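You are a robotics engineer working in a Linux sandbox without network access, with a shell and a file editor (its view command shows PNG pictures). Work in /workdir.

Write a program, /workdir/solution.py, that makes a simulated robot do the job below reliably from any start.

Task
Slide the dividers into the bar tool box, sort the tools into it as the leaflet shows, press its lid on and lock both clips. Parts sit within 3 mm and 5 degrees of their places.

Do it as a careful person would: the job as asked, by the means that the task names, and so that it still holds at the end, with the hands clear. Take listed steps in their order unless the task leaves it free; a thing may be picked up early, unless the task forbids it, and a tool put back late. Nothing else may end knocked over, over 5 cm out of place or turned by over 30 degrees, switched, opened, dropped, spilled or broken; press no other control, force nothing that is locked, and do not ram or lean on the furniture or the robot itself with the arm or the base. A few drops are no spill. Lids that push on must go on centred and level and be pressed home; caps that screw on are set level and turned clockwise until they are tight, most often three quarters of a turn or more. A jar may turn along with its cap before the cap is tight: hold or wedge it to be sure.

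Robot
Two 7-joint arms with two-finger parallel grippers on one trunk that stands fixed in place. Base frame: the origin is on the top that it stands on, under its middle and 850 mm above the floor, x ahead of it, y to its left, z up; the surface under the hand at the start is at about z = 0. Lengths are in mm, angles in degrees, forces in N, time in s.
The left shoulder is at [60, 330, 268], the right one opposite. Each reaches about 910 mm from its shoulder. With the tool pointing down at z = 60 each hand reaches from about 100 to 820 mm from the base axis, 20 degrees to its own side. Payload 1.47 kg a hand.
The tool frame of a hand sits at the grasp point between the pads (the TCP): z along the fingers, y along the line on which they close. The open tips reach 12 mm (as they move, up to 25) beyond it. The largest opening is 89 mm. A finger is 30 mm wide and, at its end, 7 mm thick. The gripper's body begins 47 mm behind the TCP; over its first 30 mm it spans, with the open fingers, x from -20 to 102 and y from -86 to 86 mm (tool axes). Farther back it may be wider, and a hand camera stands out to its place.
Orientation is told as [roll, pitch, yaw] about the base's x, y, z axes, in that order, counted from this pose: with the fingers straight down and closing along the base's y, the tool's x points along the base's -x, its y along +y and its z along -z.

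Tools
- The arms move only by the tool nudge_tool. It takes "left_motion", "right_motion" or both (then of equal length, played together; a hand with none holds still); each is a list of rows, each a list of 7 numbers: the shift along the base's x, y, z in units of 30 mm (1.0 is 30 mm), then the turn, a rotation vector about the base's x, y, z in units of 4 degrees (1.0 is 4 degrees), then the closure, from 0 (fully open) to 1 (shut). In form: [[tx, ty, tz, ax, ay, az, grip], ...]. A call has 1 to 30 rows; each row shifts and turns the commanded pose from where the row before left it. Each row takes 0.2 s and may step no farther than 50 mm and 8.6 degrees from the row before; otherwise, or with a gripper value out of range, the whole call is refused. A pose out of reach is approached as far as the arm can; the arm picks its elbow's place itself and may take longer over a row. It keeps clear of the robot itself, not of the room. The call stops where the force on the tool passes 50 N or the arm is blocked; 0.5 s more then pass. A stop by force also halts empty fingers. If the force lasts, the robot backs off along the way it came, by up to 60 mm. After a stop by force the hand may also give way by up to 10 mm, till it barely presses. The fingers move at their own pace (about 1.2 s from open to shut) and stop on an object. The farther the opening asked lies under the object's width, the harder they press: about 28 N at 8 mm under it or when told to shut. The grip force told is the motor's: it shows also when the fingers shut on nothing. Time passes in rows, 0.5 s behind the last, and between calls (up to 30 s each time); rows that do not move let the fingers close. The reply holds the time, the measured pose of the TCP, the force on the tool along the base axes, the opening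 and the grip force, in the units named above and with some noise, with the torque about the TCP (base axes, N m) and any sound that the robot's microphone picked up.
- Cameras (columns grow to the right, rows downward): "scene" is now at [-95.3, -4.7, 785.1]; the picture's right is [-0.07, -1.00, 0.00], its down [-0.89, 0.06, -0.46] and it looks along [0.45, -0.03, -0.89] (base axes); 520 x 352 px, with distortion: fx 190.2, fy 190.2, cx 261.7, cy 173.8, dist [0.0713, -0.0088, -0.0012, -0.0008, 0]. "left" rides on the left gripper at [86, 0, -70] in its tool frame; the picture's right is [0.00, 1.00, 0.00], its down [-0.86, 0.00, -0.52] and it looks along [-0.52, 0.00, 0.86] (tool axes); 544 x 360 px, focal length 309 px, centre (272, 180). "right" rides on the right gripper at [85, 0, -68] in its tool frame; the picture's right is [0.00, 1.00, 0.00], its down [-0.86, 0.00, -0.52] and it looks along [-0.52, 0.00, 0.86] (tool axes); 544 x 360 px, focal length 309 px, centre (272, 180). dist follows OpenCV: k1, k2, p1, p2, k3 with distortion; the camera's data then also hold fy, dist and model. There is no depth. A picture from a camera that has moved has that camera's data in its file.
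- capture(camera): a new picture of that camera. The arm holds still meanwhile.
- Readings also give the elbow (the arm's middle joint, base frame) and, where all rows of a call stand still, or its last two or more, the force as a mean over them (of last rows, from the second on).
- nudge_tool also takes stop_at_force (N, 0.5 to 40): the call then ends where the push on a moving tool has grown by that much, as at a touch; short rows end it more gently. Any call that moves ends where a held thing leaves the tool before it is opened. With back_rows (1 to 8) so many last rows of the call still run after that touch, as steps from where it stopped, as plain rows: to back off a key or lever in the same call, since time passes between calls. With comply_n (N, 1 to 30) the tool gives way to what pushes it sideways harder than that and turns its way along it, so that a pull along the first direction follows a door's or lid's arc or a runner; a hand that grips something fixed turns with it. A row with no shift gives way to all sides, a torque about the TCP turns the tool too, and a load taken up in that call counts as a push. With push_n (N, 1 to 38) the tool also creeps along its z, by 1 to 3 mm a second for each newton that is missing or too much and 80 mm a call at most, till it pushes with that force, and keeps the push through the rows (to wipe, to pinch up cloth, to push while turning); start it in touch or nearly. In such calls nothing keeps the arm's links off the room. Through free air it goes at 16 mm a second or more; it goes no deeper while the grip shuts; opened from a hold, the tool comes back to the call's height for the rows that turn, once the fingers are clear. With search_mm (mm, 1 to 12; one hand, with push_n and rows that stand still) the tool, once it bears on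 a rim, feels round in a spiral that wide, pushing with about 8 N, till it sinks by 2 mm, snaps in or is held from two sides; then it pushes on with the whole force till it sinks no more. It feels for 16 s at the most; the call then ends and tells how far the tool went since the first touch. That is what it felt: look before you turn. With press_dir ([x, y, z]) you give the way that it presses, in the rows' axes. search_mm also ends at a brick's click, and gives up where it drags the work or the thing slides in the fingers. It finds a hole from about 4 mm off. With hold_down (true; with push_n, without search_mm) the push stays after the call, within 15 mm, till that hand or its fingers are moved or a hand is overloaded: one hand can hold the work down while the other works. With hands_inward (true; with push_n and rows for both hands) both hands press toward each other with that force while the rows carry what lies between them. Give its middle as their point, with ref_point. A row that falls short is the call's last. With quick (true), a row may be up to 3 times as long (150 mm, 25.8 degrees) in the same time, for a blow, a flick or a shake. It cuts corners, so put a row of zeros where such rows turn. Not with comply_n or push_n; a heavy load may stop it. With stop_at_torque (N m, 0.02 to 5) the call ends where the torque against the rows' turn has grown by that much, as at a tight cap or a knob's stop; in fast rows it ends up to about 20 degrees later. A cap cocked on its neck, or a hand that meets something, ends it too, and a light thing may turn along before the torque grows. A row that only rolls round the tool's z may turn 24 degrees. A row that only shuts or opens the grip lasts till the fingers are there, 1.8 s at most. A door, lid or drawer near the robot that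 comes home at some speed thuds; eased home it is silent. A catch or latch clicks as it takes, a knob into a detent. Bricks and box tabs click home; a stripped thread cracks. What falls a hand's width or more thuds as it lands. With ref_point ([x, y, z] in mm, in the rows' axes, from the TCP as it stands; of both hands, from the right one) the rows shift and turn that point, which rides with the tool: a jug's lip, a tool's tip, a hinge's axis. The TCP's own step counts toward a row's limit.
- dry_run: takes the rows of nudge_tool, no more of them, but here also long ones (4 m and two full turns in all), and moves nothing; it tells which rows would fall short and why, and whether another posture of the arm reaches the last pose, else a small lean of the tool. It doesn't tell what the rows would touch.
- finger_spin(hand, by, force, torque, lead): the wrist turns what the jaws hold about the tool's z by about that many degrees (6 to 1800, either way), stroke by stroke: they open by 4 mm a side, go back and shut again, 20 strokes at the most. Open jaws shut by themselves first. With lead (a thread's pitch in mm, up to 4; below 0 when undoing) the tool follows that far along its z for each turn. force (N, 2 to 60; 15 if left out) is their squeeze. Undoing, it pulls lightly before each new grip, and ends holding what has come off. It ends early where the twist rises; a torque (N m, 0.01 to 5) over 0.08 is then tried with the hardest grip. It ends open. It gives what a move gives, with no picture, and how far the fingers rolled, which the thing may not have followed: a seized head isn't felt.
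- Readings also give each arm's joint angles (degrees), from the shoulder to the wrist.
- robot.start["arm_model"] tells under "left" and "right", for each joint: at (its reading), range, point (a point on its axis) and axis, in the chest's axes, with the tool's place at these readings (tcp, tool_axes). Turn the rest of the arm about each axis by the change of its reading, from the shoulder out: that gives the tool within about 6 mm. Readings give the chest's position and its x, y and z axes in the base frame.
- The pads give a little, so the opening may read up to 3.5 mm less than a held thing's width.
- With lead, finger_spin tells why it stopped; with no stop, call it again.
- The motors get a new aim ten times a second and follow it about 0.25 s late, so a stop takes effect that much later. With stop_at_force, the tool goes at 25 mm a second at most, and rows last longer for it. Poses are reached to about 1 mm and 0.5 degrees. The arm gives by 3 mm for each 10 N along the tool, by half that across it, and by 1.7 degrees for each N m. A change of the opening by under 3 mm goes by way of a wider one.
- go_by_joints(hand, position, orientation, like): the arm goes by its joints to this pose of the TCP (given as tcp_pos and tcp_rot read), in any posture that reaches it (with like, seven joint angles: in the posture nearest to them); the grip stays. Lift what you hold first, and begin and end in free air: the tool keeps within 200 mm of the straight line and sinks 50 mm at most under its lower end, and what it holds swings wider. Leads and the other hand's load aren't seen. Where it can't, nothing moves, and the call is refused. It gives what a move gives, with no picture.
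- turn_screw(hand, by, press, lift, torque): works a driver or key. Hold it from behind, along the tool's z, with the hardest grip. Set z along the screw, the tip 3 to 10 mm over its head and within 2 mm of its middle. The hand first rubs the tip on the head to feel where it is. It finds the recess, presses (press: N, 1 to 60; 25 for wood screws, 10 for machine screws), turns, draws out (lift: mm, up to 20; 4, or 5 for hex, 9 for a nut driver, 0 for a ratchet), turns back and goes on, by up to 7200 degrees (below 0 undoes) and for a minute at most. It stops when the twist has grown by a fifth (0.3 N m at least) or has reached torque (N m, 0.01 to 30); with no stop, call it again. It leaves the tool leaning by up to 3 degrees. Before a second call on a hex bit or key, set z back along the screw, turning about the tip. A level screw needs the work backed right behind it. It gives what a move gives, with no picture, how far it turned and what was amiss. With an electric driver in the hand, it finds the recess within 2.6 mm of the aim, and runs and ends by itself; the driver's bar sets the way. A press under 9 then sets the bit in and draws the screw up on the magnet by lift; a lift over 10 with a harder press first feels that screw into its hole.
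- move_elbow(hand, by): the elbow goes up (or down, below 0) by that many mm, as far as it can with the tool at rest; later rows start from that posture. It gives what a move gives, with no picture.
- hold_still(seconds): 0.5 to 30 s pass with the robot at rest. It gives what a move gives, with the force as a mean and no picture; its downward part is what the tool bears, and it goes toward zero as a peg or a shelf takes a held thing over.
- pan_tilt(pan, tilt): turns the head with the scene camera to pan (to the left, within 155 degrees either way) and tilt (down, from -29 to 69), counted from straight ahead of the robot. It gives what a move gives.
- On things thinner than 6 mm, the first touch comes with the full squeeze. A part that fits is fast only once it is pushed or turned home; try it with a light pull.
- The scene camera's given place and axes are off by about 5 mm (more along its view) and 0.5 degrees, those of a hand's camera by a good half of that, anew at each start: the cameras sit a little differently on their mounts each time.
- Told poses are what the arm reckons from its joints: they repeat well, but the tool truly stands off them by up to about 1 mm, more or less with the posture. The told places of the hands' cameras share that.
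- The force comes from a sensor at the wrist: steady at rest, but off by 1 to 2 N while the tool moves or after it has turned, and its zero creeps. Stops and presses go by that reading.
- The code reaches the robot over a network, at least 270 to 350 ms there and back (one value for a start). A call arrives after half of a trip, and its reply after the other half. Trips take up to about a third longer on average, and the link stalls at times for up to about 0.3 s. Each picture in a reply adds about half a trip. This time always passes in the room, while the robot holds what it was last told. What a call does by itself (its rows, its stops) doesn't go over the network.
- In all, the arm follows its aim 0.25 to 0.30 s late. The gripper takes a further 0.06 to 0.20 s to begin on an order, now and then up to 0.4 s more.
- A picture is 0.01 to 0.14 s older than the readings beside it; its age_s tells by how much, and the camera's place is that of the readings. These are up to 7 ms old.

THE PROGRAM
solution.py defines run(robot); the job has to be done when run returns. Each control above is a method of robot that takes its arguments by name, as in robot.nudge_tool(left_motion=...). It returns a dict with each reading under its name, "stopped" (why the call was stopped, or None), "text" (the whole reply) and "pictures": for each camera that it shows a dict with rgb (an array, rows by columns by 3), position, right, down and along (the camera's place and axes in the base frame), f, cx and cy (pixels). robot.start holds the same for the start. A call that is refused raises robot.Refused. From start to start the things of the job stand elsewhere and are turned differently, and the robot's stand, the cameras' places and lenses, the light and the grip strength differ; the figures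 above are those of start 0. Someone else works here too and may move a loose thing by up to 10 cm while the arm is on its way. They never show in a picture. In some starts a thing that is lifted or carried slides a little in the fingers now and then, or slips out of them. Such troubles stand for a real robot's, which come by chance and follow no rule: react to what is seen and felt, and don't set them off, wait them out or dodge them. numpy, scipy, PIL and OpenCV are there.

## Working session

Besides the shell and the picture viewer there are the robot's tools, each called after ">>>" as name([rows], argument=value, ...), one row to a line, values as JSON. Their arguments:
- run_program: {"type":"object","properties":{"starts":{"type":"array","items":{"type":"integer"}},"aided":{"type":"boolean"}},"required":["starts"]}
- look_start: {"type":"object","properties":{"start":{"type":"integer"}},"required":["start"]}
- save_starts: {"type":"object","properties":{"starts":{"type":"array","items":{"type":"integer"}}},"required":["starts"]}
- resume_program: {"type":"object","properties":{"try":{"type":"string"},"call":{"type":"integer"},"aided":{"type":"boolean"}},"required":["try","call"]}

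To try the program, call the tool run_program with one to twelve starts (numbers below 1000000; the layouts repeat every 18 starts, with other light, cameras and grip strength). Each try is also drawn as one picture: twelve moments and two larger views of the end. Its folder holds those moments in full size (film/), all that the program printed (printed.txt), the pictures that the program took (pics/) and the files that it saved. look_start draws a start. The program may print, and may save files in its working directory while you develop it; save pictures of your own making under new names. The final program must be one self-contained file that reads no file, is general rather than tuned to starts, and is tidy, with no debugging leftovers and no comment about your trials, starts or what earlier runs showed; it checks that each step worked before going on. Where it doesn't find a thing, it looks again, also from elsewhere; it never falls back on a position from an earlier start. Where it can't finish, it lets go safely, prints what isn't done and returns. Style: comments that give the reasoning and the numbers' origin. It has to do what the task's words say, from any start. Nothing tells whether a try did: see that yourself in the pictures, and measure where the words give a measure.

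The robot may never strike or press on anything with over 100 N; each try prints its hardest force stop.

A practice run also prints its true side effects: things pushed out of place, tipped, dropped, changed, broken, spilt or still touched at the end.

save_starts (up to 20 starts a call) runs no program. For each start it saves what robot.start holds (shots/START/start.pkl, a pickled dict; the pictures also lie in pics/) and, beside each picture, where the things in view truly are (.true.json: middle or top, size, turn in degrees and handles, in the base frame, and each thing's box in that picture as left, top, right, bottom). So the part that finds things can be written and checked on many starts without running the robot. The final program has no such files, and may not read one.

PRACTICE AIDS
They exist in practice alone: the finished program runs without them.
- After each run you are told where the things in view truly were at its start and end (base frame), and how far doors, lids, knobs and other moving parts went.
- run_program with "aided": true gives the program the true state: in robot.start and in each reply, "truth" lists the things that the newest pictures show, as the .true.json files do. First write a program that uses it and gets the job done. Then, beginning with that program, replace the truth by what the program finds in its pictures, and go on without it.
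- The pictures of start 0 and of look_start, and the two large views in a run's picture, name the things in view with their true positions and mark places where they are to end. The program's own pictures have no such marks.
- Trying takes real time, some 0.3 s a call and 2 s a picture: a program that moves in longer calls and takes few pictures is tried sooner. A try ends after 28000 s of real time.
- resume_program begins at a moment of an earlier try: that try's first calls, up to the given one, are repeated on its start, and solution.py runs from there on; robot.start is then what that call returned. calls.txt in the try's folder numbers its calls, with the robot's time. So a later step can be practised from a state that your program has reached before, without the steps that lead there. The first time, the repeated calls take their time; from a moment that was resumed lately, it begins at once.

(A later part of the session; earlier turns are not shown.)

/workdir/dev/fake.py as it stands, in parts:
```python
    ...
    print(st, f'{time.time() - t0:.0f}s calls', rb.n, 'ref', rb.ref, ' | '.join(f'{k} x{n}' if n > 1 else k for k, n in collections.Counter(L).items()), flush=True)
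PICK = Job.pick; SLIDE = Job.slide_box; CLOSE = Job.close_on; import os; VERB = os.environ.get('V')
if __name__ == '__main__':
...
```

```bash
cd /workdir/dev && sed -i 's/SLIDE = Job.slide_box; //' fake.py && sed -n 1,80p fake.py
```

```text
# kinematic fake robot with perfect vision: python3 fake.py [jitter seed] starts...
from t4 import *
import t4, traceback
class Fake:
    class Refused(Exception): pass
    def __init__(s, start):
        s.start = start; s.q = {h: np.array(start[h + '_joint angles']) for h in ('left', 'right')}; s.w = dict(left=89., right=89.); s.held = dict(left=0, right=0); s.f = dict(left=0, right=0); s.n = 0; s.ref = 0; s.minroom = 99
    def reply(s, text=''):
        s.n += 1; o = dict(text=text, stopped=None)
        for h, a in s.A.items():
            T = a.links(s.q[h])[1]
            o.update({h + '_tcp_pos': T[:3, 3], h + '_tcp_rot': Rotation.from_matrix(T[:3, :3] @ FINGERS_DOWN).as_euler('xyz', degrees=True), h + '_joint angles': s.q[h], h + '_width': s.w[h], h + '_ft_force': [0, 0, 0], h + '_finger_force': s.f[h]})
        return o
    def bad(s, a, Q):
        balls, tools = a.links(Q); hand = place_balls(tools, hand_balls(s.w[a.name])); o = a.other.body()
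        return (Room.gaps_to(hand, s.job.room.groups['mast']).min() < 22 or Room.gaps_to(hand, a.other.column()).min() < 60 or ball_gap(np.concatenate([balls, hand], 1), o).min() < 15 or ball_gap(hand, balls[:, :3]).min() < 40)
    def go_by_joints(s, hand, position, orientation, like):
        if s.bad(s.A[hand], np.linspace(s.q[hand], like, 25)): s.ref += 1; raise s.Refused()
        s.q[hand] = np.array(like); return s.reply()
    def nudge_tool(s, left_motion=None, right_motion=None, **k):
        h = 'left' if left_motion else 'right'; a = s.A[h]; T = a.links(s.q[h])[1]; rows = left_motion or right_motion
        assert len(rows) <= 30, len(rows)
        for i, r in enumerate(rows):
            T = pose(T[:3, 3] + np.array(r[:3]) * 30, turn_of(np.array(r[3:6]) * 4) @ T[:3, :3])
            if i % 4 == 0 or i == len(rows) - 1:
                o = a.postures(T)
                if len(o) and length(o - s.q[h]).min() > 50:
                    q = s.q[h].copy(); err = lambda q: np.concatenate(difference(a.links(q)[1], T)) * (1, 1, 1, 4, 4, 4)
                    for _ in range(15):
                        e0 = err(q); J = np.array([e0 - err(q + d * .1) for d in np.eye(7)]).T * 10
                        q += J.T @ np.linalg.solve(J @ J.T + np.eye(6), e0)
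                    if length(err(q)) < 2 and a.margin(q) > 0: o = q[None]
                if not len(o) or length(o - s.q[h]).min() > 80:
                    if VERB: print('  short', h, s.q[h].round(), o[length(o - s.q[h]).argmin()].round() if len(o) else None, T[:3, 3].round(), np.sum(rows, 0)[:3] * 30, [f.name for f in traceback.extract_stack()[-6:-2]])
                    return s.reply('out of reach')
                s.q[h] = o[length(o - s.q[h]).argmin()]
        w = (1 - r[6]) * 89
        if w > s.held[h] and s.f[h]: s.held[h] = 0
        s.f[h] = 20 * (w < s.held[h]); s.w[h] = max(w, s.held[h])
        return s.reply('heard: snap click')
def trial(st, seed=None):
    job = mkjob(st); rb = job.robot = Fake(job.robot.start); rb.job = job; rb.A = {a.name: a for a in job.arms}; L = []
    for a in job.arms: a.robot = rb
    if seed is not None:
        rng = np.random.default_rng(seed * 100 + st)
        for th in job.things[4:]:
            P = th.pose
            for _ in range(20):
                d = rng.uniform(40, 100) * np.exp(1j * rng.uniform(0, 7)); th.pose = shifted(P, [d.real, d.imag, 0])
                if job.room.gaps(place_balls(th.pose, th.balls()), [th.name], job.arms[0].columns()).min() > 8 and th.pose[0, 3] > 0: break
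                th.pose = P
            job.note(th, th.pose)
    if os.environ.get('FALL'):
        rng = np.random.default_rng(int(os.environ['FALL']) * 100 + st); PK = Job.pack
        def pack(th):
            for _ in range(50):
                f = rng.uniform(0, .8); R = th.rests(); p = th.pose[:3, 3] * (1 - f) + f * job.box.pose[:3, 3] + rng.normal(0, 40, 3)
                F = job.grounded(th, pose(p, yaw=rng.uniform(0, 360)) @ R[rng.integers(min(1, len(R) - 1), len(R))])
                if job.room.gaps(place_balls(F, th.balls()), [th.name], job.arms[0].columns()).min() > 2: job.note(th, F); th.fallen = True; break
            return PK(job, th)
        job.pack = pack
    Job.examine = lambda job, th, arm: (1, th.pose)
    def close_on(th, arm, grasp, yielding=False):
        rb.held[arm.name] = grasp.width; return CLOSE(th, arm, grasp, yielding)
    Job.close_on = staticmethod(close_on)
    Arm.view = lambda a: None
    Job.spot = lambda *a, **k: True; Job.still_there = lambda *a: True; Job.box_has_moved = lambda *a: False; t4.agreement = lambda *a: 0; t4.polish = lambda p, f, *a: (1, f)
    t4.detect = lambda p, f, *a, **k: [(1, f)]
    def pick(job, th, route):
        if not route.into_box: L.append('relay ' + th.name if seed else th.name[:2] + '%.0f' % angle_between(th.pose[:3, 2], UP))
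        return PICK(job, th, route)
    def hunt(job, th, *a): raise Trouble('hunt')
    Job.pick = pick; Job.hunt = hunt; t4.print = lambda *a: L.append(' '.join(map(str, a)))
    t0 = time.time()
    for a in job.arms: a.park()
    L.append(f'views {len(job.survey())}')
    job.home = job.box.pose; STROKE = Job.stroke_clip; crng = np.random.default_rng(seed)
    def stroke(t, *a): L.append('%s%.0f' % (t.way.arm.name[0], t.cost)); STROKE(t, *a)
    job.stroke_clip = stroke
    for th in job.things + list(job.open_clips):
```

```bash
cd /workdir/dev && sed -n 1,480p p4_job.py
```

```text
# ---------------------------------------------------------------------------------------------
# The job
# ---------------------------------------------------------------------------------------------

TABLE_MIDDLE, TABLE_REACH = pose([300, 0, 0]), (360, 660)       # all that the hands can get at
LEAFLET = [Piece(apply(pose(pitch=27), slab((0,), 210, 148.5)), LIGHT)]     # A3, leaning back
LEAFLET_EDGES = [Piece(slab(67, 210, (z,)), LIGHT, 1, lambda p, z=z: p[:, 0] * z > 5000)
                 for z in (-132, 132)]
PITCHERS = [Piece(corners * scale + at, cue)
            for scale, at in ((1, 0), ([0.95, 0.95, 0.9], [159, -130, 0]))
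            for corners, cue in ((ring(92, 298), LIGHT),
                                 (np.vstack([ring(96, 270, 295), ring(72, 0)]), ANY))]
TRAY = [Piece(slab(140, 155, (10,), 8), YELLOW)]
RACK = [(0, 0, 0), (75, -40, 0), (-75, -40, 0), (-95, -80, 0)]      # the dividers' pegs on a tray

# A clip is 26 long and 83 wide, and turns about x = 130.5, z = 70.  Open, it hangs down too
# steeply to be pushed shut from outside, so the shut fingers first bear on its side and draw it
# up.  Then their edge pushes it home, beside its thumb tab.  These are the tracks of their tips.
CLIP_LIFT = [(136.3 + 26 * np.cos(turn), 62, 46 + 26 * np.sin(turn))
             for turn in np.radians([-50, -30, -10, 10, 30])]
CLIP_PUSH = [(176, 31, 60), (150, 31, 78)]
# The hand's lean away from the clip's side and its yaw, as far as they keep it off the lid.
CLIP_STANCES = [(0, 0), (0, 180), (12, 0), (12, 180), (25, 180), (-12, 0), (-12, 180)]
# Where the other hand may bear on the lid meanwhile: round its handle.
LID_SPOTS = [(-85, 0), (-55, 40), (-55, -40), (-15, 40), (-15, -40)]

STRAIGHT_ENOUGH = 3.5       # the task allows 5 degrees

Route = collections.namedtuple('Route', 'cost arm grasp spin joints where into_box')
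Way = collections.namedtuple('Way', 'arm side stance')
Team = collections.namedtuple('Team', 'cost way path joints press press_joints')


def views_of(frame, views, count=3):
    """The views that show a pose nearest to their middle."""
    point = frame[None, :3, 3]
    views = sorted(views, key=lambda view: abs(view.project(point)[0] - view.centre)
                   + 300 * (not view.shows(view.project(point))[0]))
    return views[:count]


def detect(pieces, start, views, radius, turns=(0,), count=4, settle=None):
    """(agreement, pose) for the likeliest poses of a thing, the best first."""
    found = []
    for frame in search(pieces, start, views, radius, turns, count):
        frame = settle(frame) if settle else frame
        near = views_of(frame, views)
        frame = fit(pieces, frame, near, (0, 1, 5) if len(turns) > 1 else (0, 1),
                    reaches=(5, 3, 2, 1.5))
        found.append((agreement(pieces, frame, near), frame))
    return sorted(found, key=by_first, reverse=True)


def polish(thing, frame, views):
    """(agreement, pose) after fits from all round a pose: one alone can stick at a wrong edge."""
    pieces, free = thing.looks(frame), thing.freedom(frame)
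    best = agreement(pieces, frame, views), frame
    level = rot(2, heading(frame[:, 0 if abs(frame[2, 2]) > 0.7 else 2]))
    offsets = [(x, y, 0) for x in range(-25, 26, 5) for y in (-5, 0, 5) if abs(x * y) <= 25]
    offsets += [(0, y, turn) for y in (-2, 2) for turn in (-2.5, 2.5) if 5 in free]
    for _ in range(3):
        score, frame = best
        for x, y, turn in offsets:
            start = pose(frame[:3, 3] + level @ (x, y, 0), rot(2, turn) @ frame[:3, :3])
            found = fit(pieces, start, views, free)
            best = max(best, (agreement(pieces, found, views), found), key=by_first)
        if best[0] < score + 0.02:
            break
    return best


def pin_down(thing, frame, views):
    """(agreement, pose) of a thing that may be propped up; `frame` is its pose if it is not."""
    def judged(frame):
        return agreement(pieces, frame, views), frame

    def best_of(frames):
        return max(map(judged, frames), key=by_first)

    def near(frame):
        return search(pieces, frame, views, 15, np.arange(-12, 13, 3), step=2)[0]

    pieces, starts = thing.looks(frame), []
    for lift in (0, 7, 15, 25, 38, 55):
        starts.append(raised(frame, lift))
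        for axis, half in zip(frame[:3, :3].T, thing.half):
            if abs(axis[2]) < 0.5 and 0 < lift < half / 2:
                slope = np.cross(UP, axis) * np.degrees(lift / half)
                starts += [pose(starts[-1][:3, 3], turn_of(sign * slope) @ frame[:3, :3])
                           for sign in (1, -1)]
    level = polish(thing, near(frame), views)
    fits = [fit(pieces, near(start), views, range(6), reaches=(7, 5, 3, 2, 1.5))
            for start in starts]
    propped = best_of([level[1]] + [found for found in fits if found[2, :3] @ frame[2, :3] > 0.8])
    frame = propped[1] if propped[0] > level[0] + 0.05 else level[1]
    return best_of(frame @ double for double in [pose(), *thing.doubles]
                   if thing.looks(frame @ double) is pieces)


class Job:
    def __init__(self, robot):
        self.robot = robot
        self.room = Room()
        self.arms = left, right = Arm(robot, 'left', self.room), Arm(robot, 'right', self.room)
        left.other, right.other = right, left
        self.box = Box('box')
        self.things = packing_list()
        self.trays = []
        self.open_clips = {'right clip': pose(), 'left clip': HALF_TURN}
        self.home = None            # where the box belongs
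        self.working = left
        self.lost_near = TABLE_MIDDLE
        self.doubted = np.inf       # see still_there

    # Finding things

    def note(self, thing, frame):
        thing.pose = frame
        self.room.groups[thing.name] = thing.blocks()

    def ground(self, point):
        """The height of what a thing stands on there."""
        for frame, half, height in [(self.box.pose, (120, 90), FLOOR)] + [
                (tray, (140, 155), TRAY_FLOOR) for tray in self.trays]:
            if frame is not None and all(abs(apply(inverse(frame), point)[:2]) < half):
                return height
        return 0.0

    def grounded(self, thing, frame):
        if thing is self.box:
            return at_height(frame, 0)
        return raised(frame, self.ground(frame[:3, 3]) - thing.heights(frame)[0])

    def spot(self, thing, views, start, radius, turn=180, count=3, sure=None):
        """Find a thing within so many mm and degrees of a pose, where no other one is known."""
        step = min(15, 300 / length(thing.half[:2]))
        turns = np.arange(-turn, turn, step) if 5 in thing.freedom(start) else (0,)
        for score, frame in detect(thing.looks(start), start, views, radius, turns, count,
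                                   lambda frame: self.grounded(thing, frame)):
            if score >= (sure or thing.sure) and not self.taken(thing, frame):
                self.note(thing, frame)
                return True
        return False

    def sightings(self, thing, views, middle, radius, lift=0.0):
        """(agreement, pose) for the ways in which a thing may show in views, however it lies."""
        def settle(frame):
            return raised(self.grounded(thing, frame), lift)

        found, step = [], min(15, 300 / length(thing.half[:2]))
        for rest in [*thing.rests(), *thing.leanings]:
            start = settle(pose(middle[:3, 3]) @ rest)
            turns = np.arange(0, 360, step) if 5 in thing.freedom(start) else (0,)
            found += detect(thing.looks(start), start, views, radius, turns, 8, settle)
        return [(score, frame) for score, frame in found
                if score > 0.75 * thing.sure_fallen and not self.taken(thing, frame)]

    def taken(self, thing, frame):
        """Whether another thing is known to be where this one seems to be."""
        if thing is self.box:
            lid = self.things[-1]
            return lid.pose is not None and lid.covers(apply(frame, UP * 20))
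        spine = apply(self.grounded(thing, frame),
                      np.outer(np.linspace(-0.7, 0.7, 21), [thing.half[0], 0, 0]))
        # The leaflet's drawings look like the things, but nothing can lie inside what is fixed.
        middle = np.append(frame[:3, 3], 0)
        if self.room.gaps(middle, self.everything() + ['pegs'], self.arms[0].columns()) < -8:
            return True
        # What falls may knock other things away, so then only those count that look like it.
        return any(other.covers(spine) for other in self.things
                   if other is not thing and other.pose is not None
                   and (thing.plain or not thing.fallen or type(other) is type(thing)))

    def note_leaflet(self, frame):
        slope = [(0.51 * z + 33, 0, z + 5, 100, 210) for z in range(0, 265, 12)]
        beside = [(200, -600, 200, 200, 380)]           # a basket and bottles stand to its right
        self.room.groups['leaflet'] = blocks_in(at_height(frame, 0), slope + beside)

    def find_tall_things(self):
        """The leaflet and two pitchers stand in the arms' way; the head's camera finds them."""
        views = []
        for pan in (0, 25):
            self.robot.pan_tilt(pan=pan, tilt=56)
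            views.append(View(self.robot.capture(camera='scene')['pictures']['scene']))
        found = []
        for rough, pieces in ((LEAFLET_EDGES, LEAFLET), (PITCHERS, PITCHERS)):
            start = pose([650, 0, 133 * (pieces is LEAFLET)])
            frames = [fit(pieces, frame, views, reaches=(12, 8, 8)) for frame in
                      search(rough, start, views, (250, 700), range(-30, 31, 3), 5, step=5)]
            found.append(max(frames, key=lambda frame: agreement(pieces, frame, views)))
        leaflet, pitchers = found
        self.note_leaflet(leaflet)
        # Bodies and handles, 15 mm larger than they are because this camera is coarse.
        self.room.groups['pitchers'] = [
            block(*apply(pitchers, top), radius=radius) for top, radius in (
                ((-8, -8, 309), 112), ((-109, 30, 280), 40),
                ((140, -138, 285), 108), ((15, -160, 260), 35))]
        self.room.groups['unseen'] = [block(300, y, 260, 500, 200) for y in (900, -900)]
        return leaflet

    def survey(self, aside=0):
        """Pictures of the whole table, from 430 above it."""
        views = []
        for arm in self.arms[::-1]:
            for x, y in ((340, 540), (430, 330), (450, 90), (270, 180), (120, 110)):
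                target = [x + aside, arm.side * (y - aside), 0]
                spins = arm.outward(target) + 90 + aside + np.array([0, 30, -30])
                try:
                    views.append(arm.look(target, 430, spins))
                except NoWay:
                    continue
        return views

    def calibrate(self, arm):
        """Views of the box from several sides agree only if the camera's mount is right."""
        views, frame = [], self.box.pose
        for x, distance, spin in ((-90, 340, 0), (0, 270, 0), (0, 270, 180), (90, 340, 180)):
            for turn in (0, 30, -30):
                try:
                    views.append(arm.look(apply(frame, [x, 0, 50]), distance,
                                          [heading(frame[:, 0]) + spin + turn]))
                    break
                except NoWay:
                    continue
        # The box has many parallel edges, so a fit has to begin within 3 mm of the truth.
        fits = []
        for guess in itertools.product((-3, 3), (-3, 3), (-9, -3, 3, 9)):
            arm.mount[:] = pose(guess)
            start = search(Box.pieces, frame, views, 12, np.arange(-3, 4, 1.5))[0]
            found = fit(Box.pieces, start, views, mount=arm.mount)
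            fits.append((agreement(Box.pieces, found, views), found, arm.mount.copy()))
        _, frame, arm.mount[:] = max(fits, key=by_first)
        frame = fit(Box.pieces, frame, views, mount=arm.mount)
        self.note(self.box, max((frame, frame @ HALF_TURN),
                                key=lambda frame: agreement(Box.marks, frame, views)))
        return views

    def take_stock(self):
        for arm in self.arms:
            arm.park()
        leaflet = self.find_tall_things()
        views, lid = [], self.things[-1]
        for aside in (0, 50, -50):
            views += self.survey(aside)
            self.trays = [frame for _, frame in detect(TRAY, TABLE_MIDDLE, views, TABLE_REACH,
                                                       np.arange(0, 180, 1.5))[:2]]
            # The lid comes first because it could be taken for the box.
            self.spot(lid, views, raised(TABLE_MIDDLE, 24), TABLE_REACH, 90)
            if self.spot(self.box, views, TABLE_MIDDLE, TABLE_REACH, 90, 6, sure=0.3):
                break
        else:
            raise Trouble('the box is nowhere to be seen')
        for tray in self.trays:
            self.room.ground += blocks_in(tray, [(0, 0, TRAY_FLOOR, 140, 155)])
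        for arm in self.arms:
            views += self.calibrate(arm)
        self.home = self.box.pose
        self.note_leaflet(fit(LEAFLET, leaflet, views, reaches=(25, 15, 8, 5)))
        dividers = self.things[:4]
        rack = [Piece(slab(*divider.half) + at, BLUE) for divider, at in zip(dividers, RACK)]
        score, frame = detect(rack, raised(TABLE_MIDDLE, TRAY_FLOOR + 27.5), views, TABLE_REACH,
                              np.arange(0, 360, 2), 12)[0]
        if score > 0.5:
            self.room.groups['pegs'] = blocks_in(frame, [(0, -40, -20, 135, 46)])
            for divider, at in zip(dividers, RACK):
                self.note(divider, frame @ pose(at))
        for thing in sorted(self.things[4:], key=lambda thing: isinstance(thing, Cup)):
            self.spot(thing, views, raised(TABLE_MIDDLE, thing.half[2] + 3), TABLE_REACH, 90, 8,
                      sure=0.85 * thing.sure)

    def leads(self, thing, around):
        """Batches of sightings: near a pose, on the whole table, and from other standpoints."""
        arm = self.arms[int(around[1, 3] < 0)]
        with contextlib.suppress(NoWay):
            yield self.sightings(thing, [arm.look(around[:3, 3] * (1, 1, 0), 430)], around, 220)
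            views = [self.see_box(arm)]     # in the box, or on top of the dividers
            yield [sighting for lift in (0, 25, 52)
                   for sighting in self.sightings(thing, views, self.box.pose, 125, lift)]
        for aside in (0, 50):
            views = self.survey(aside)
            yield self.sightings(thing, views, TABLE_MIDDLE, TABLE_REACH)
            # The views of a thing that is propped up do not coincide, so each is searched alone.
            yield [sighting for view in views
                   for sighting in self.sightings(thing, [view], TABLE_MIDDLE, TABLE_REACH)]

    def hunt(self, thing, around):
        """Search for a thing that may have fallen, and look closely at the likeliest spots."""
        thing.fallen, found, tried = True, [(0, None, None)], []
        for sightings in self.leads(thing, around):
            limit = len(tried) + 4
            for _, frame in sorted(sightings, key=by_first, reverse=True):
                if len(tried) == limit or found[-1][0] > thing.sure + 0.22:
                    break
                if all(length(frame[:2, 3] - spot) > 30 for spot in tried):
                    tried.append(frame[:2, 3])
                    arm = self.arms[int(frame[1, 3] < 0)]
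                    self.note(thing, frame)
                    with contextlib.suppress(NoWay):
                        found.append((*self.examine(thing, arm), arm))
            score, frame, thing.seen_by = max(found, key=by_first)
            if score > thing.sure_fallen:
                return self.note(thing, frame)
            self.forget(thing)
        raise Missing(f'the {thing.name} is nowhere to be seen')

    def examine(self, thing, arm):
        """(agreement, pose) of a fallen thing in two close views from different sides."""
        views = [thing.close_view(arm), arm.look(thing.pose[:3, 3], 250, tilts=(30, 45, 15))]
        sightings = self.sightings(thing, views[:1], thing.pose, 40)
        lift = (thing.pose - self.grounded(thing, thing.pose))[2, 3]
        if lift > 15:
            sightings += self.sightings(thing, views[:1], thing.pose, 40, lift)
        sightings.sort(key=by_first, reverse=True)
        return max((pin_down(thing, frame, views) for _, frame in sightings[:3]),
                   key=by_first, default=(0, None))

    def locate(self, thing, arm):
        """A close view of a thing, which is sought farther and farther if it has been moved."""
        before, thing.seen_by = thing.pose, None
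        if thing.fallen:
            score, frame = self.examine(thing, arm)
            if score < 0.9 * thing.sure_fallen:
                return self.hunt(thing, before)
            thing.seen_by = arm
            return self.note(thing, frame)
        for attempt in range(5):
            before, view = thing.pose, thing.close_view(arm)
            if not self.spot(thing, [view], before, 18, 12, 2):
                views = self.survey(attempt * 15) if attempt else [arm.look(before[:3, 3], 400)]
                if not self.spot(thing, views, before, 130, 90) and thing is not self.box:
                    return self.hunt(thing, before)
            elif length(difference(before, thing.pose)[0]) < 12:
                self.note(thing, polish(thing, thing.pose, [view])[1])
                thing.seen_by = arm
                return view
        raise Missing(f'the {thing.name} cannot be made out')

    def see_box(self, arm):
        before, view = self.box.pose, self.locate(self.box, arm)
        if length(difference(before, self.box.pose)[0]) > 40:   # someone else has put it there
            self.home = self.box.pose
        for thing in self.things:
            if thing.packed:
                self.note(thing, self.box.pose @ thing.place)
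        return view

    def still_there(self, thing, arm):
        """A last look from the hand that is about to grip.  It is a poor view, so a doubt that
        a closer look has not borne out is not raised again."""
        if length(thing.pose[:3, 3] - self.doubted) < 5:
            return True
        pieces, views = thing.looks(thing.pose), [arm.view()]
        frame = fit(pieces, thing.pose, views, (0, 1), reaches=(3, 1.5))
        there = agreement(pieces, frame, views) > 0.6 * thing.sure
        self.doubted = np.inf if there else thing.pose[:3, 3]
        return there

    def box_has_moved(self, arm):
        """The load may hide the box, so it counts as moved only if it shows better elsewhere."""
        box, views = self.box, [arm.view()]
        score, frame = detect(box.pieces, box.pose, views, 120, np.arange(-30, 31, 2), 2)[0]
        return (length(difference(box.pose, frame)[0]) > 15
                and score > max(0.6, agreement(box.pieces, box.pose, views) + 0.15))

    def near_place(self, thing):
        shift, angle = thing.misplacement(self.box.pose)
        return max(length(shift), angle) < 6 if thing.fallen else max(length(shift[:2]), angle) < 25

    def inspect(self, thing, arm):
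        """Measure where a thing has come to lie in the box."""
        self.forget(thing)
        views = [self.see_box(arm)]
        start = self.box.pose @ thing.place
        turns = np.arange(-12, 13, 3) if 5 in thing.freedom(start) else (0,)
        frame = detect(thing.looks(start), start, views, 12, turns, 2)[0][1]
        score, frame = polish(thing, frame, views)
        if score < thing.sure_packed * (1 if thing.fallen else 0.7) or (
                isinstance(thing, Cup) and score < polish(thing, raised(frame, -14), views)[0]):
            raise Trouble('it is not to be seen near its place')
        self.note(thing, self.box.pose @ thing.confined(inverse(self.box.pose) @ frame))
        thing.seen_by, thing.fallen = arm, False

    def forget(self, thing):
        thing.pose = None
        self.room.groups.pop(thing.name, None)

    # Choosing how to take a thing

    def contents(self):
        return ['box'] + [thing.name for thing in self.things if thing.packed]

    def everything(self):
        return ['box'] + [thing.name for thing in self.things]

    @staticmethod
    def hover(tool, thing, in_hand):
        return raised(tool, thing.carry_height - thing.heights(tool @ in_hand)[0])

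    @staticmethod
    def easiest(arm, paths, width, ignore):
        """(cost, index, first posture) of the best of some straight ways down."""
        best = (np.inf, None, None)
        if not paths:
            return best
        paths = np.array([np.linspace(*path, 4) for path in paths])
        gaps = arm.hand_gap(paths, width, ignore).min(1)
        askew = abs(paths[:, -1, 2, 1])         # the slope of the line on which the fingers close
        tightness = ((45, 5, 0) - gaps[:, None]).clip(0) @ (1 / 12, 1 / 3, 2) + 20 * askew ** 2
        # As a last resort the hand, which goes down by feel, may brush a neighbour.
        tightness[(gaps < -6) | (askew > 0.7)] = np.inf
        for index in np.argsort(tightness):
            if tightness[index] >= best[0]:
                break
            cost, joints = arm.plan(paths[index][[0, -1]])
            if cost + tightness[index] < best[0]:
                best = (cost + tightness[index], index, joints)
        return best

    def descents(self, thing, grasp, frames):
        tools = [frame @ grasp.frame for frame in frames]
        return [(self.hover(tool, thing, inverse(grasp.frame)), tool) for tool in tools]

    def best_release(self, thing, arm, grasp, spots=None):
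        """(cost, pose in the box's frame) to let go at one of some spots, or else in its place."""
        if spots == []:
            return 0.0, None
        frames, ignore = (spots, []) if spots else (thing.releases(grasp), self.contents())
        cost, index, _ = self.easiest(arm, self.descents(thing, grasp, self.box.pose @ frames),
                                      grasp.width, ignore + [thing.name])
        return cost, frames[index or 0]

    def best_route(self, thing, grasps, failed, spots=None):
        """The arm and the grasp that suit both the pick and the release best."""
        best = Route(np.inf, *[None] * 6)
        spins, around = thing.spins(), [] if thing.fallen else ['pegs']
        if self.near_place(thing):      # the fingers fit in only the way in which they came out
            spins, around = [pose(), HALF_TURN], self.contents()
        for grasp, arm in itertools.product(grasps, self.arms):
            cost = grasp.cost + 3 * sum(np.allclose(route.grasp.frame, grasp.frame)
                                        for route in failed if route.arm is arm)
            if cost >= best.cost:
                continue
            pick, spin, joints = self.easiest(arm, self.descents(thing, grasp, thing.pose @ spins),
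                                              grasp.opening, around + [thing.name])
            if cost + pick >= best.cost:
                continue
            put, where = self.best_release(thing, arm, grasp, spots)
            if cost + pick + put < best.cost:
                best = Route(cost + pick + put, arm, grasp, spins[spin], joints, where,
                             spots is None)
        return best

    def free_spots(self, thing):
        """A few level spots on the table with much room round them."""
        points = np.mgrid[180:481:20, -560:561:20, 5:6].reshape(3, -1).T
        radius = length(thing.half[:2])
        balls = np.c_[points, np.full(len(points), radius)]
        gaps = np.minimum(self.room.gaps(balls, [thing.name], self.arms[0].columns()),
                          Room.gaps_to(balls, self.arms[0].cramped()) + radius + 25)
        spots = []
        for index in np.argsort(-np.minimum(gaps, 90) + abs(points[:, 1]) / 15):
            levels = {self.ground(point) for point in points[index] + ring(radius + 12, 0)[::3]}
            if (gaps[index] > 20 and len(levels) == 1
                    and all(length(points[index] - spot) > 150 for spot in spots)):
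                spots.append(points[index])
            if len(spots) == 3:
                break
        return spots

    def choose(self, thing, failed):
        """A route into the box or, failing that, to a spot where the thing can be gripped anew."""
        routes = [self.best_route(thing, thing.grasps(), failed)]
        for rank, rest in enumerate(thing.rests()):
            if routes[-1].cost < 15 + 6 * rank:
                break
            # If it cannot be stood up at once, it is at least laid down another way.
            frames = [pose(yaw=yaw) @ rest for yaw in range(0, 360, 45)]
            frames = [frame for frame in frames
                      if not rank or frame[:, 2] @ thing.pose[:, 2] < 0.5 and frame[0, 2] > -0.5]
```

```bash
cd /workdir/dev && sed -n 481,949p p4_job.py
```

```text
            # A divider would fall over again, so it is passed to the other hand instead.
            spots = [] if isinstance(thing, Divider) else [
                inverse(self.box.pose) @ self.grounded(thing, shifted(frame, spot))
                for spot in self.free_spots(thing) for frame in frames]
            if spots or isinstance(thing, Divider):
                detour = self.best_route(thing, thing.rough_grasps(), failed, spots)
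                routes.append(detour._replace(cost=detour.cost + 6 * rank))
        route = min(routes, key=lambda option: option.cost)
        if route.arm is None:
            raise NoWay(f'no hand can get at the {thing.name}')
        return route

    # Packing

    @staticmethod
    def close_on(thing, arm, grasp, yielding=False):
        """Grip a thing; returns its pose in the tool's frame."""
        arm.grip(grasp.width - thing.squeeze, yielding)
        if abs(arm.width - grasp.width) > 2.5:
            missed = Trouble(f'the fingers closed to {arm.width} mm instead of {grasp.width}')
            arm.grip(grasp.opening)
            raise missed
        # The pads centre and align the thing; along them it stays where it was.
        in_hand = inverse(grasp.frame)
        in_hand[[0, 2], 3] = (inverse(arm.pose) @ thing.pose)[[0, 2], 3]
        arm.load = place_balls(in_hand, thing.balls())
        return in_hand

    def pick(self, thing, route):
        """Grip and lift a thing; returns its pose in the tool's frame."""
        arm, grasp = route.arm, route.grasp
        tool = thing.pose @ route.spin @ grasp.frame
        arm.grip(grasp.opening)
        arm.travel(self.hover(tool, thing, inverse(grasp.frame)), route.joints)
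        arm.feel(shifted(tool, 42 * unit(UP - tool[2, 1] * tool[:3, 1])), 5)    # along the pads
        there = thing.fallen or self.near_place(thing) or self.still_there(thing, arm)
        thing.seen_by = None
        if not there or arm.feel(tool, 4) > (6 if thing.fallen else 3):
            raise Trouble('it was not where it had been seen')
        in_hand = self.close_on(thing, arm, grasp)
        self.forget(thing)
        thing.fallen = False
        arm.move(raised(arm.aim, 14), step=7)
        arm.move(self.hover(arm.aim, thing, in_hand))
        return in_hand

    def hand_over(self, thing, giver, in_hand):
        """Pass a thing to the other hand; the two lean toward each other at a right angle."""
        taker, options = giver.other, []
        for x, yaw, flip in itertools.product((400, 330), (0, 30, -30), thing.spins()):
            meeting = pose([x, 0, 270], yaw=yaw, roll=45 * giver.side) @ flip
            offer = meeting @ inverse(in_hand)
            cost, offering = giver.plan([offer, backed(offer, 70)])
            if offer[2, 2] > 0 or not np.isfinite(cost):
                continue
            for grasp, spin in itertools.product(thing.grasps(), thing.spins()):
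                tool = meeting @ spin @ grasp.frame
                gap = ball_gap(place_balls(tool, hand_balls(30)),
                               place_balls(offer, hand_balls(62)))
                if gap > 4 and taker.hand_gap(np.array([tool, offer]), 62).min() > 25:
                    reach, joints = taker.plan([backed(tool, 90)], offering)
                    put, where = self.best_release(thing, taker, grasp)
                    total = cost + grasp.cost + reach + put + max(20 - gap, 0) / 3
                    options.append((Route(total, taker, grasp._replace(opening=30), spin, joints,
                                          where, True), offer, offering))
        route, offer, offering = min(options, key=lambda option: option[0].cost, default=[None] * 3)
        if not options or not np.isfinite(route.cost):
            raise NoWay('the hands find no place to meet')
        giver.travel(offer, offering)
        thing.pose = giver.pose @ in_hand
        tool = thing.pose @ route.spin @ route.grasp.frame
        leaving = taker
        try:
            taker.grip(route.grasp.opening)
            taker.travel(backed(tool, 90), route.joints)
            if taker.feel(tool, 3) > 3:
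                raise Trouble('the hands did not meet')
            in_hand = self.close_on(thing, taker, route.grasp, yielding=True)
            giver.let_go(62)
            leaving = giver
        finally:
            self.forget(thing)
            leaving.move(backed(leaving.aim, 70), step=15)
            leaving.park()
        return route, in_hand

    def carry(self, thing, hold, where):
        tool = hold.tool(where)
        above = self.hover(tool, thing, hold.in_hand)
        hold.arm.travel(above, hold.arm.plan([above, tool])[1])

    def deliver(self, thing, route, in_hand):
        """Carry a thing to the box and bring it down; where it catches, try a little beside."""
        arm = route.arm
        for aside in thing.asides():
            where = shifted(route.where, aside)
            hold = Hold(arm, in_hand, self.box.pose)
            self.carry(thing, hold, where)
            if self.box_has_moved(arm):
                self.see_box(arm)
                hold.frame = self.box.pose
                self.carry(thing, hold, where)
            self.box.seen_by = None     # the least touch shifts it
            if thing.put(hold, where):
                return
            arm.move(self.hover(arm.aim, thing, in_hand), step=15)
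        raise Trouble('it does not go down into its place')

    def prepare(self, thing, failed):
        """Choose a route, and have its arm look at the box and at the thing."""
        for _ in range(4):
            try:
                route = self.choose(thing, failed)
                arm = route.arm
            except NoWay:       # a closer look may show the room that seems to be lacking
                arm = self.arms[int(thing.pose[1, 3] < 0)]
                if thing.seen_by is not None:
                    self.draw_out(thing)
                    raise
            if thing.seen_by is self.box.seen_by is arm:
                return route
            if self.near_place(thing):
                self.inspect(thing, arm)
                continue
            if self.box.seen_by is not arm:
                self.see_box(arm)
            self.locate(thing, arm)
        return self.choose(thing, failed)

    def transfer(self, thing, failed):
        """Move a thing into the box, or a stage nearer to that."""
        route = first = self.prepare(thing, failed)
        if len(failed) % 4 == 3 and not self.near_place(thing):
            failed.append(first)
            return self.draw_out(thing)
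        origin = thing.pose @ route.spin
        try:
            route.arm.other.park()
            in_hand = self.pick(thing, route)
            try:
                if route.where is None:
                    route, in_hand = self.hand_over(thing, route.arm, in_hand)
                    origin = self.grounded(thing, pose(origin[:3, 3], yaw=heading(origin[:, 0])))
                if not route.into_box:
                    return self.put_down(thing, route, in_hand, self.box.pose @ route.where)
                self.deliver(thing, route, in_hand)
            except Trouble:
                if route.arm.load is not None:
                    self.put_down(thing, route, in_hand, origin)
                raise
            route.arm.let_go(route.arm.width + thing.slack)
            self.note(thing, self.box.pose @ thing.place)
        except Lost:
            thing.fallen = True
            self.lost_near = shifted(origin, difference(origin, route.arm.pose)[0] / 2)
            if length((route.arm.pose - self.box.pose)[:2, 3]) < 150:   # perhaps into its place
                self.note(thing, self.box.pose @ thing.place)
            raise
        except Trouble:
            failed.append(first)
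            raise
        finally:
            self.working = route.arm
            self.withdraw(route.arm)

    def put_down(self, thing, route, in_hand, where):
        """Set a thing down in a pose or, if there is no way to that, under the hand."""
        arm, hold = route.arm, Hold(route.arm, in_hand, np.eye(4))
        self.withdraw(arm)
        try:
            self.carry(thing, hold, where)
        except NoWay:
            where = self.grounded(thing, arm.pose @ in_hand)
        thing.fallen = not hold.set_down(where) or where[2, 2] < 0.99
        arm.let_go(route.grasp.opening)
        self.note(thing, where)

    @staticmethod
    def withdraw(arm):
        if arm.aim[2, 3] < 165:
            arm.move(raised(arm.aim, 10), at_height(arm.aim, 175))

    def approach(self, arm, tools, width, height, ignore):
        """Bring a hand above the best of some poses, and tell which that is."""
        paths = [(at_height(tool, 160), tool) for tool in tools]
        cost, index, joints = self.easiest(arm, paths, width, ignore)
        if not np.isfinite(cost):
            raise NoWay(f'the {arm.name} hand does not get down to {tools[0][:3, 3].round()}')
        arm.other.park()
        arm.grip(width)
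        arm.travel(paths[index][0], joints)
        if arm.feel(raised(tools[index], height), 5) > 5:
            raise Trouble(f'something is in the way of the {arm.name} hand')
        return tools[index]

    def reach_in(self, tools, width, height):
        """The same for poses in the box, and for the hand that saw the box last."""
        arm = self.working
        return arm, self.approach(arm, self.box.pose @ tools, width, height, self.everything())

    def draw_out(self, thing):
        """Where the fingers have no room beside a thing, their tips bear on it and draw it out."""
        def room(shift):
            frames = np.linspace(thing.pose, shifted(thing.pose, shift), 6)
            balls = place_balls(frames, thing.balls())
            gaps = self.room.gaps(balls, [thing.name], arm.columns()).min(1)
            cramped = min(Room.gaps_to(balls[-1], arm.cramped()).max(), 0)
            return min(gaps[-1], 40) + 5 * min(gaps.min(), 20) + cramped / 2 - length(shift) / 10

        arm, thing.seen_by = thing.seen_by or self.working, None
        shift = max(np.vstack([ring(far, 0) for far in (12, 25, 45, 70)]), key=room)
        top = at_height(thing.pose, thing.heights(thing.pose)[1])[:3, 3]
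        for lean, arm in itertools.product((0, 30, 50), (arm, arm.other)):
            tools = [pose(top + UP * lean / 10, yaw=yaw, roll=side * lean) @ pinch([0, 0, 0], 0)
                     for yaw in range(0, 360, 20) for side in (1, -1)]
            with contextlib.suppress(NoWay):
                tool = self.approach(arm, tools, 0, 20, [thing.name, 'pegs'])
                break
        else:
            return
        try:
            thing.fallen, self.box.seen_by = True, None
            arm.feel(raised(tool, 10 - top[2]), 2, step=3)
            arm.press(2.5, -UP)
            arm.press(2.5, -UP, tool, shifted(tool, shift))
            self.note(thing, shifted(thing.pose, shift / 2))
        finally:
            self.withdraw(arm)

    def nudge(self, thing, shift):
        arm = self.working
        try:
            return thing.nudge(self, shift)
        except Trouble:
            self.working = arm.other
            raise
        finally:
            self.withdraw(arm)

    def pack(self, thing):
        thing.packed = thing.amiss = False
        failed, nudges, reason = [], 0, 'it does not stay in its place'
        for attempt in range(12):
            try:
                if thing.pose is None:
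                    self.hunt(thing, self.lost_near)
                if self.near_place(thing):
                    self.inspect(thing, self.working)
                    shift, angle = thing.misplacement(self.box.pose)
                    off = max(length(shift) / thing.near_enough, angle / STRAIGHT_ENOUGH)
                    if off < (1 if attempt < 3 else 1.3):
                        break
                    nudges += 1
                    if nudges % 5 and self.nudge(thing, shift):
                        continue
                    if not thing.retrievable:
                        thing.amiss = length(shift) > 3 or angle > 5
                        break
                self.transfer(thing, failed)
            except Trouble as trouble:
                if isinstance(trouble, Missing) and isinstance(reason, Missing):
                    raise
                reason = trouble
                print(f'{thing.name}: {trouble}')
        else:
            raise Trouble(f'{thing.name}: {reason}')
        thing.packed = True

    # The clips

    def clip_ways(self, end, failed):
        """(cost, way, path) for one hand to stroke a clip shut, the easiest first."""
        options = []
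        for way in itertools.starmap(Way, itertools.product(self.arms, (1, -1), CLIP_STANCES)):
            arm, side, (lean, yaw) = way
            beside = np.array([(156, 62, 128), *CLIP_LIFT, (176, 60, 60)])
            beside -= (0, lean / 2.4, lean / 7)     # leaning fingers touch it with their very tips
            tips = pose(roll=-side * lean) @ pinch([0, 0, 0], 0, yaw)
            path = end @ [pose([x, side * y, z]) @ tips for x, y, z in [*beside, *CLIP_PUSH]]
            gap = arm.hand_gap(path, 0, self.everything()).min()
            cost = arm.plan(path[[0, 1, -1]])[0] if gap > 4 else np.inf
            if np.isfinite(cost):
                cost += (max(lean / 2, -2 * lean) + max(30 - gap, 0)) / 10
                cost += 2 * (failed.count(way) + sum(other.arm is arm for other in failed))
                options.append((cost, way, path))
        return sorted(options, key=by_first)

    def clip_team(self, end, failed=()):
        """The best way to stroke a clip, with a pose in which the other hand steadies the box."""
        best = Team(np.inf, *[None] * 5)
        for own_cost, way, path in self.clip_ways(end, failed):
            if own_cost + 1 > best.cost:
                break
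            helper, stroking, options = way.arm.other, way.arm.plan(path[-1:])[1], []
            for (x, y), yaw, pitch in itertools.product(LID_SPOTS, range(0, 360, 90), (0, 25, -25)):
                press = end @ pinch([x, y, LID_TOP + abs(pitch) / 4], 0, yaw, pitch)
                if helper.hand_gap(press, 0, self.everything()) > 10:
                    cost, joints = helper.plan([raised(press, 60), press], stroking)
                    if np.isfinite(cost):
                        cost += (abs(pitch) - x + abs(y - 31 * way.side) / 2) / 25
                        options.append((cost, press, joints))
            for cost, press, joints in sorted(options, key=by_first)[:3]:
                beside, first = way.arm.plan(path[[0, 1, -1]], joints)
                if own_cost + cost + beside < best.cost:
                    best = Team(own_cost + cost + beside, way, path, first, press, joints)
        return best

    def handy_pose(self):
        """Where the box had best stand for its nearer clip, which may be close to the mast.

        Things may end 50 mm and 30 degrees off their places.  The box yet creeps by up to 6 mm
        when the lid goes on, so the pose has to do with such a margin all round.
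        """
        def cost(frame):
            end = min(frame, frame @ HALF_TURN, key=lambda end: end[0, 0])
            return min(self.clip_team(end).cost, 30)

        def lasting_cost(frame):
            return np.mean([cost(shifted(frame, creep)) for creep in ring(4, 0)[::6]])

        def room(frame):
            balls = place_balls(frame, Box.outline)
            return self.room.gaps(balls, self.contents(), self.room.ground[1:]).min()

        origin = self.box.pose
        too_far = length(difference(self.home, origin)[0]) > 41
        options = [(lasting_cost(origin) + (10 if too_far else -2), origin)]
        for far, turn in ((24, 14), (37, 25)):
            if min(options, key=by_first)[0] > 6:
                frames = [shifted(self.home, rot(2, toward) @ (far, 0, 0)) @ pose(yaw=share * turn)
                          for share in (0, 0.7, -0.7, 1, -1) for toward in (0, 20, -20, 45, -45)]
                frames = [frame for frame in frames if room(frame) > min(6, room(origin) - 1)]
                options += [(lasting_cost(frame), frame) for frame in sorted(frames, key=cost)[:5]]
        return min(options, key=by_first)[1]

    def make_room(self):
        """Slide the box by its rim to where both clips can be reached."""
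        origin, goal = self.box.pose, self.handy_pose()
        if goal is origin:
            return
        grasps = [pinch([x, y, RIM - 14], 4, yaw) for yaw in (0, 180)
                  for x, y in ((0, 92), (70, 92), (-70, 92), (81, -92))]
        options = [(np.inf, None, None, None)]
        for arm, grasp in itertools.product(self.arms, grasps):
            path = np.array([raised(origin @ grasp, 65), origin @ grasp, goal @ grasp])
            if arm.hand_gap(path, 24, self.contents()).min() > 10:
                options.append((*arm.plan(path), arm, grasp))
        _, joints, arm, grasp = min(options, key=by_first)
        if arm is None:
            return
        try:
            self.see_box(arm)
            tool = self.box.pose @ grasp
            arm.grip(24)
            arm.travel(raised(tool, 65), joints)
            if arm.feel(tool, 3) < 3:
                arm.grip(0)
                arm.feel(goal @ grasp, 6, step=3)
                self.note(self.box, goal)
        except Trouble as trouble:
            print(f'box: {trouble}')
        arm.grip(24)
        self.withdraw(arm)
        self.see_box(arm)

    @staticmethod
    def stroke_clip(team, end, hanging):
        """The box slides at 1 N and a clip takes 5, so the other hand bears down on the lid."""
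        arm, helper = team.way.arm, team.way.arm.other
        above, lift, corner, push = team.path[0], team.path[1:6], team.path[6], team.path[7:]
        inward, sideways = -end[:3, 0], -team.way.side * end[:3, 1]
        arm.park()
        arm.grip(0)
        helper.grip(0)
        helper.travel(raised(team.press, 60), team.press_joints)
        helper.steer(raised(team.press, 8), step=15)
        helper.press(16, helper.downward(), hold_down=True)
        try:
            arm.travel(above, team.joints)
            if hanging and arm.feel(lift[0], 4) < 3:
                arm.press(4, sideways, wait=4)
                arm.press(4, sideways, *lift)
                arm.move(shifted(arm.aim, -8 * sideways), step=4)
            else:
                arm.move(above, shifted(above, -20 * inward))
            if arm.move(corner, push[0], stop_at_force=8):
                arm.press(5, inward, wait=3)
                # The finger rises with the clip till that leans by 30 degrees.  Any longer and
                # it would lift the box's end and set the whisk rolling.
                for _ in range(5):
                    if apply(inverse(end) @ arm.pose, UP * tip_reach(0))[0] > 162:
                        arm.press(5, inward, arm.pose, shifted(arm.pose, 4 * UP + 2.5 * inward))
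                free = shifted(arm.pose, -4 * inward)
                arm.move(free, at_height(free, push[1][2, 3]), step=3)
                for force in (7, 7, 10, 14):
                    if 'click' not in arm.heard:
                        arm.press(force, inward, wait=1.6)
            arm.move(shifted(arm.aim, -8 * inward), step=4)
            arm.move(raised(arm.aim, 25), above, step=15)
            arm.park()
        finally:
            helper.move(shifted(helper.aim, -16 * helper.downward()), step=2)
            helper.move(raised(helper.aim, 60))

    def lock(self, name):
        """A clip clicks as it locks.  One that has only been raised stays up and is pushed anew."""
        turn, hanging, failed = self.open_clips[name], True, []
        while len(failed) < 7:
            team = self.clip_team(self.box.pose @ turn, failed)
            if team.way is None:
                break
            arm = team.way.arm
            arm.heard = ''
            try:
                self.stroke_clip(team, self.box.pose @ turn, hanging)
            except Trouble as trouble:
                print(f'{name}: {trouble}')
            views = [self.see_box(arm.other)]
            # A hanging clip agrees with its outline by 0.95, a locked one by 0.55 at the most.
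            hanging = agreement(Box.clips[:1], self.box.pose @ turn, views) > 0.72
            if 'click' in arm.heard and not hanging:
                del self.open_clips[name]
                break
            failed.append(team.way)

    def do(self):
        self.take_stock()
        *contents, lid = self.things
        for thing in contents:
            if isinstance(thing, Whisk):    # it rolls whenever the box is moved
                self.make_room()
            self.pack(thing)
        self.make_room()
        # What has play in its compartment may have been shifted by the work beside it.
        for name in ('charger', 'sticker roll', 'cup 3', 'white straws', 'whisk'):
            self.pack(next(thing for thing in contents if thing.name == name))
        self.pack(lid)
        # From now on the lid is all that can be seen of the box.
        self.box.pieces = [piece._replace(corners=apply(lid.place, piece.corners))
                           for piece in lid.pieces]
        self.see_box(self.working)
        # The nearer clip comes first, while the box stands where it was put for that one.
        for _, name in sorted((self.box.pose[0] @ turn[:, 0], name)
                              for name, turn in self.open_clips.items()):
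            self.lock(name)

    def leave(self):
        """Set down whatever is still held, and take the hands away."""
        for arm in self.arms:
            try:
                if arm.load is not None:
                    arm.feel(at_height(arm.pose, 25), 3)
                    arm.let_go(arm.width + 10)
                self.withdraw(arm)
                arm.park()
            except (Trouble, self.robot.Refused) as trouble:
                print(f'The {arm.name} arm stays where it is: {trouble}')


def run(robot):
    job = Job(robot)
    try:
        job.do()
    except Exception as trouble:        # whatever has gone wrong, the hands must let go safely
        print(f'Stopped: {trouble!r}')
    job.leave()
    undone = [thing.name for thing in job.things if thing.amiss or not thing.packed]
    undone += job.open_clips
    print(f'Not done: {", ".join(undone)}.' if undone else 'The box is packed, shut and locked.')
```

```bash
cd /workdir/dev && (timeout 560 python3 fake.py 1 7 14 2>&1 | uniq | cut -c1-300 | tail -30) & (cd /workdir/dev && timeout 560 python3 fake.py 8 10 16 2>&1 | uniq | cut -c1-300 | tail -30); wait
```

```text
8 43s calls 297 ref 0 views 10 | r4 | right clip: the right arm finds no clear way to [151.  80. 153.] | r3
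10 45s calls 303 ref 0 views 10 | r4 | r5
16 205s calls 321 ref 0 views 10 | room [34.8 12.7] -25 | r2 | r4 | left clip: the right arm finds no clear way to [ 231. -533.  409.] | !!!the right arm finds no clear way to [ 231. -533.  409.] | !!!{'left clip': array([[-1., -0.,  0.,  0.],
       [ 0., -1.,  0.,  0.],
       [ 0.,  0.,  1.,  0.],
       [ 0.,  0.,  0.,  1.]])}
1 114s calls 305 ref 0 views 10 | room [22.6 -8.2] -14 | l3 | l4
7 127s calls 316 ref 0 views 10 | room [22.6  8.2] -14 | r3 | l3
14 225s calls 320 ref 0 views 10 | room [37.  0.] -25 | r14 | l3
```

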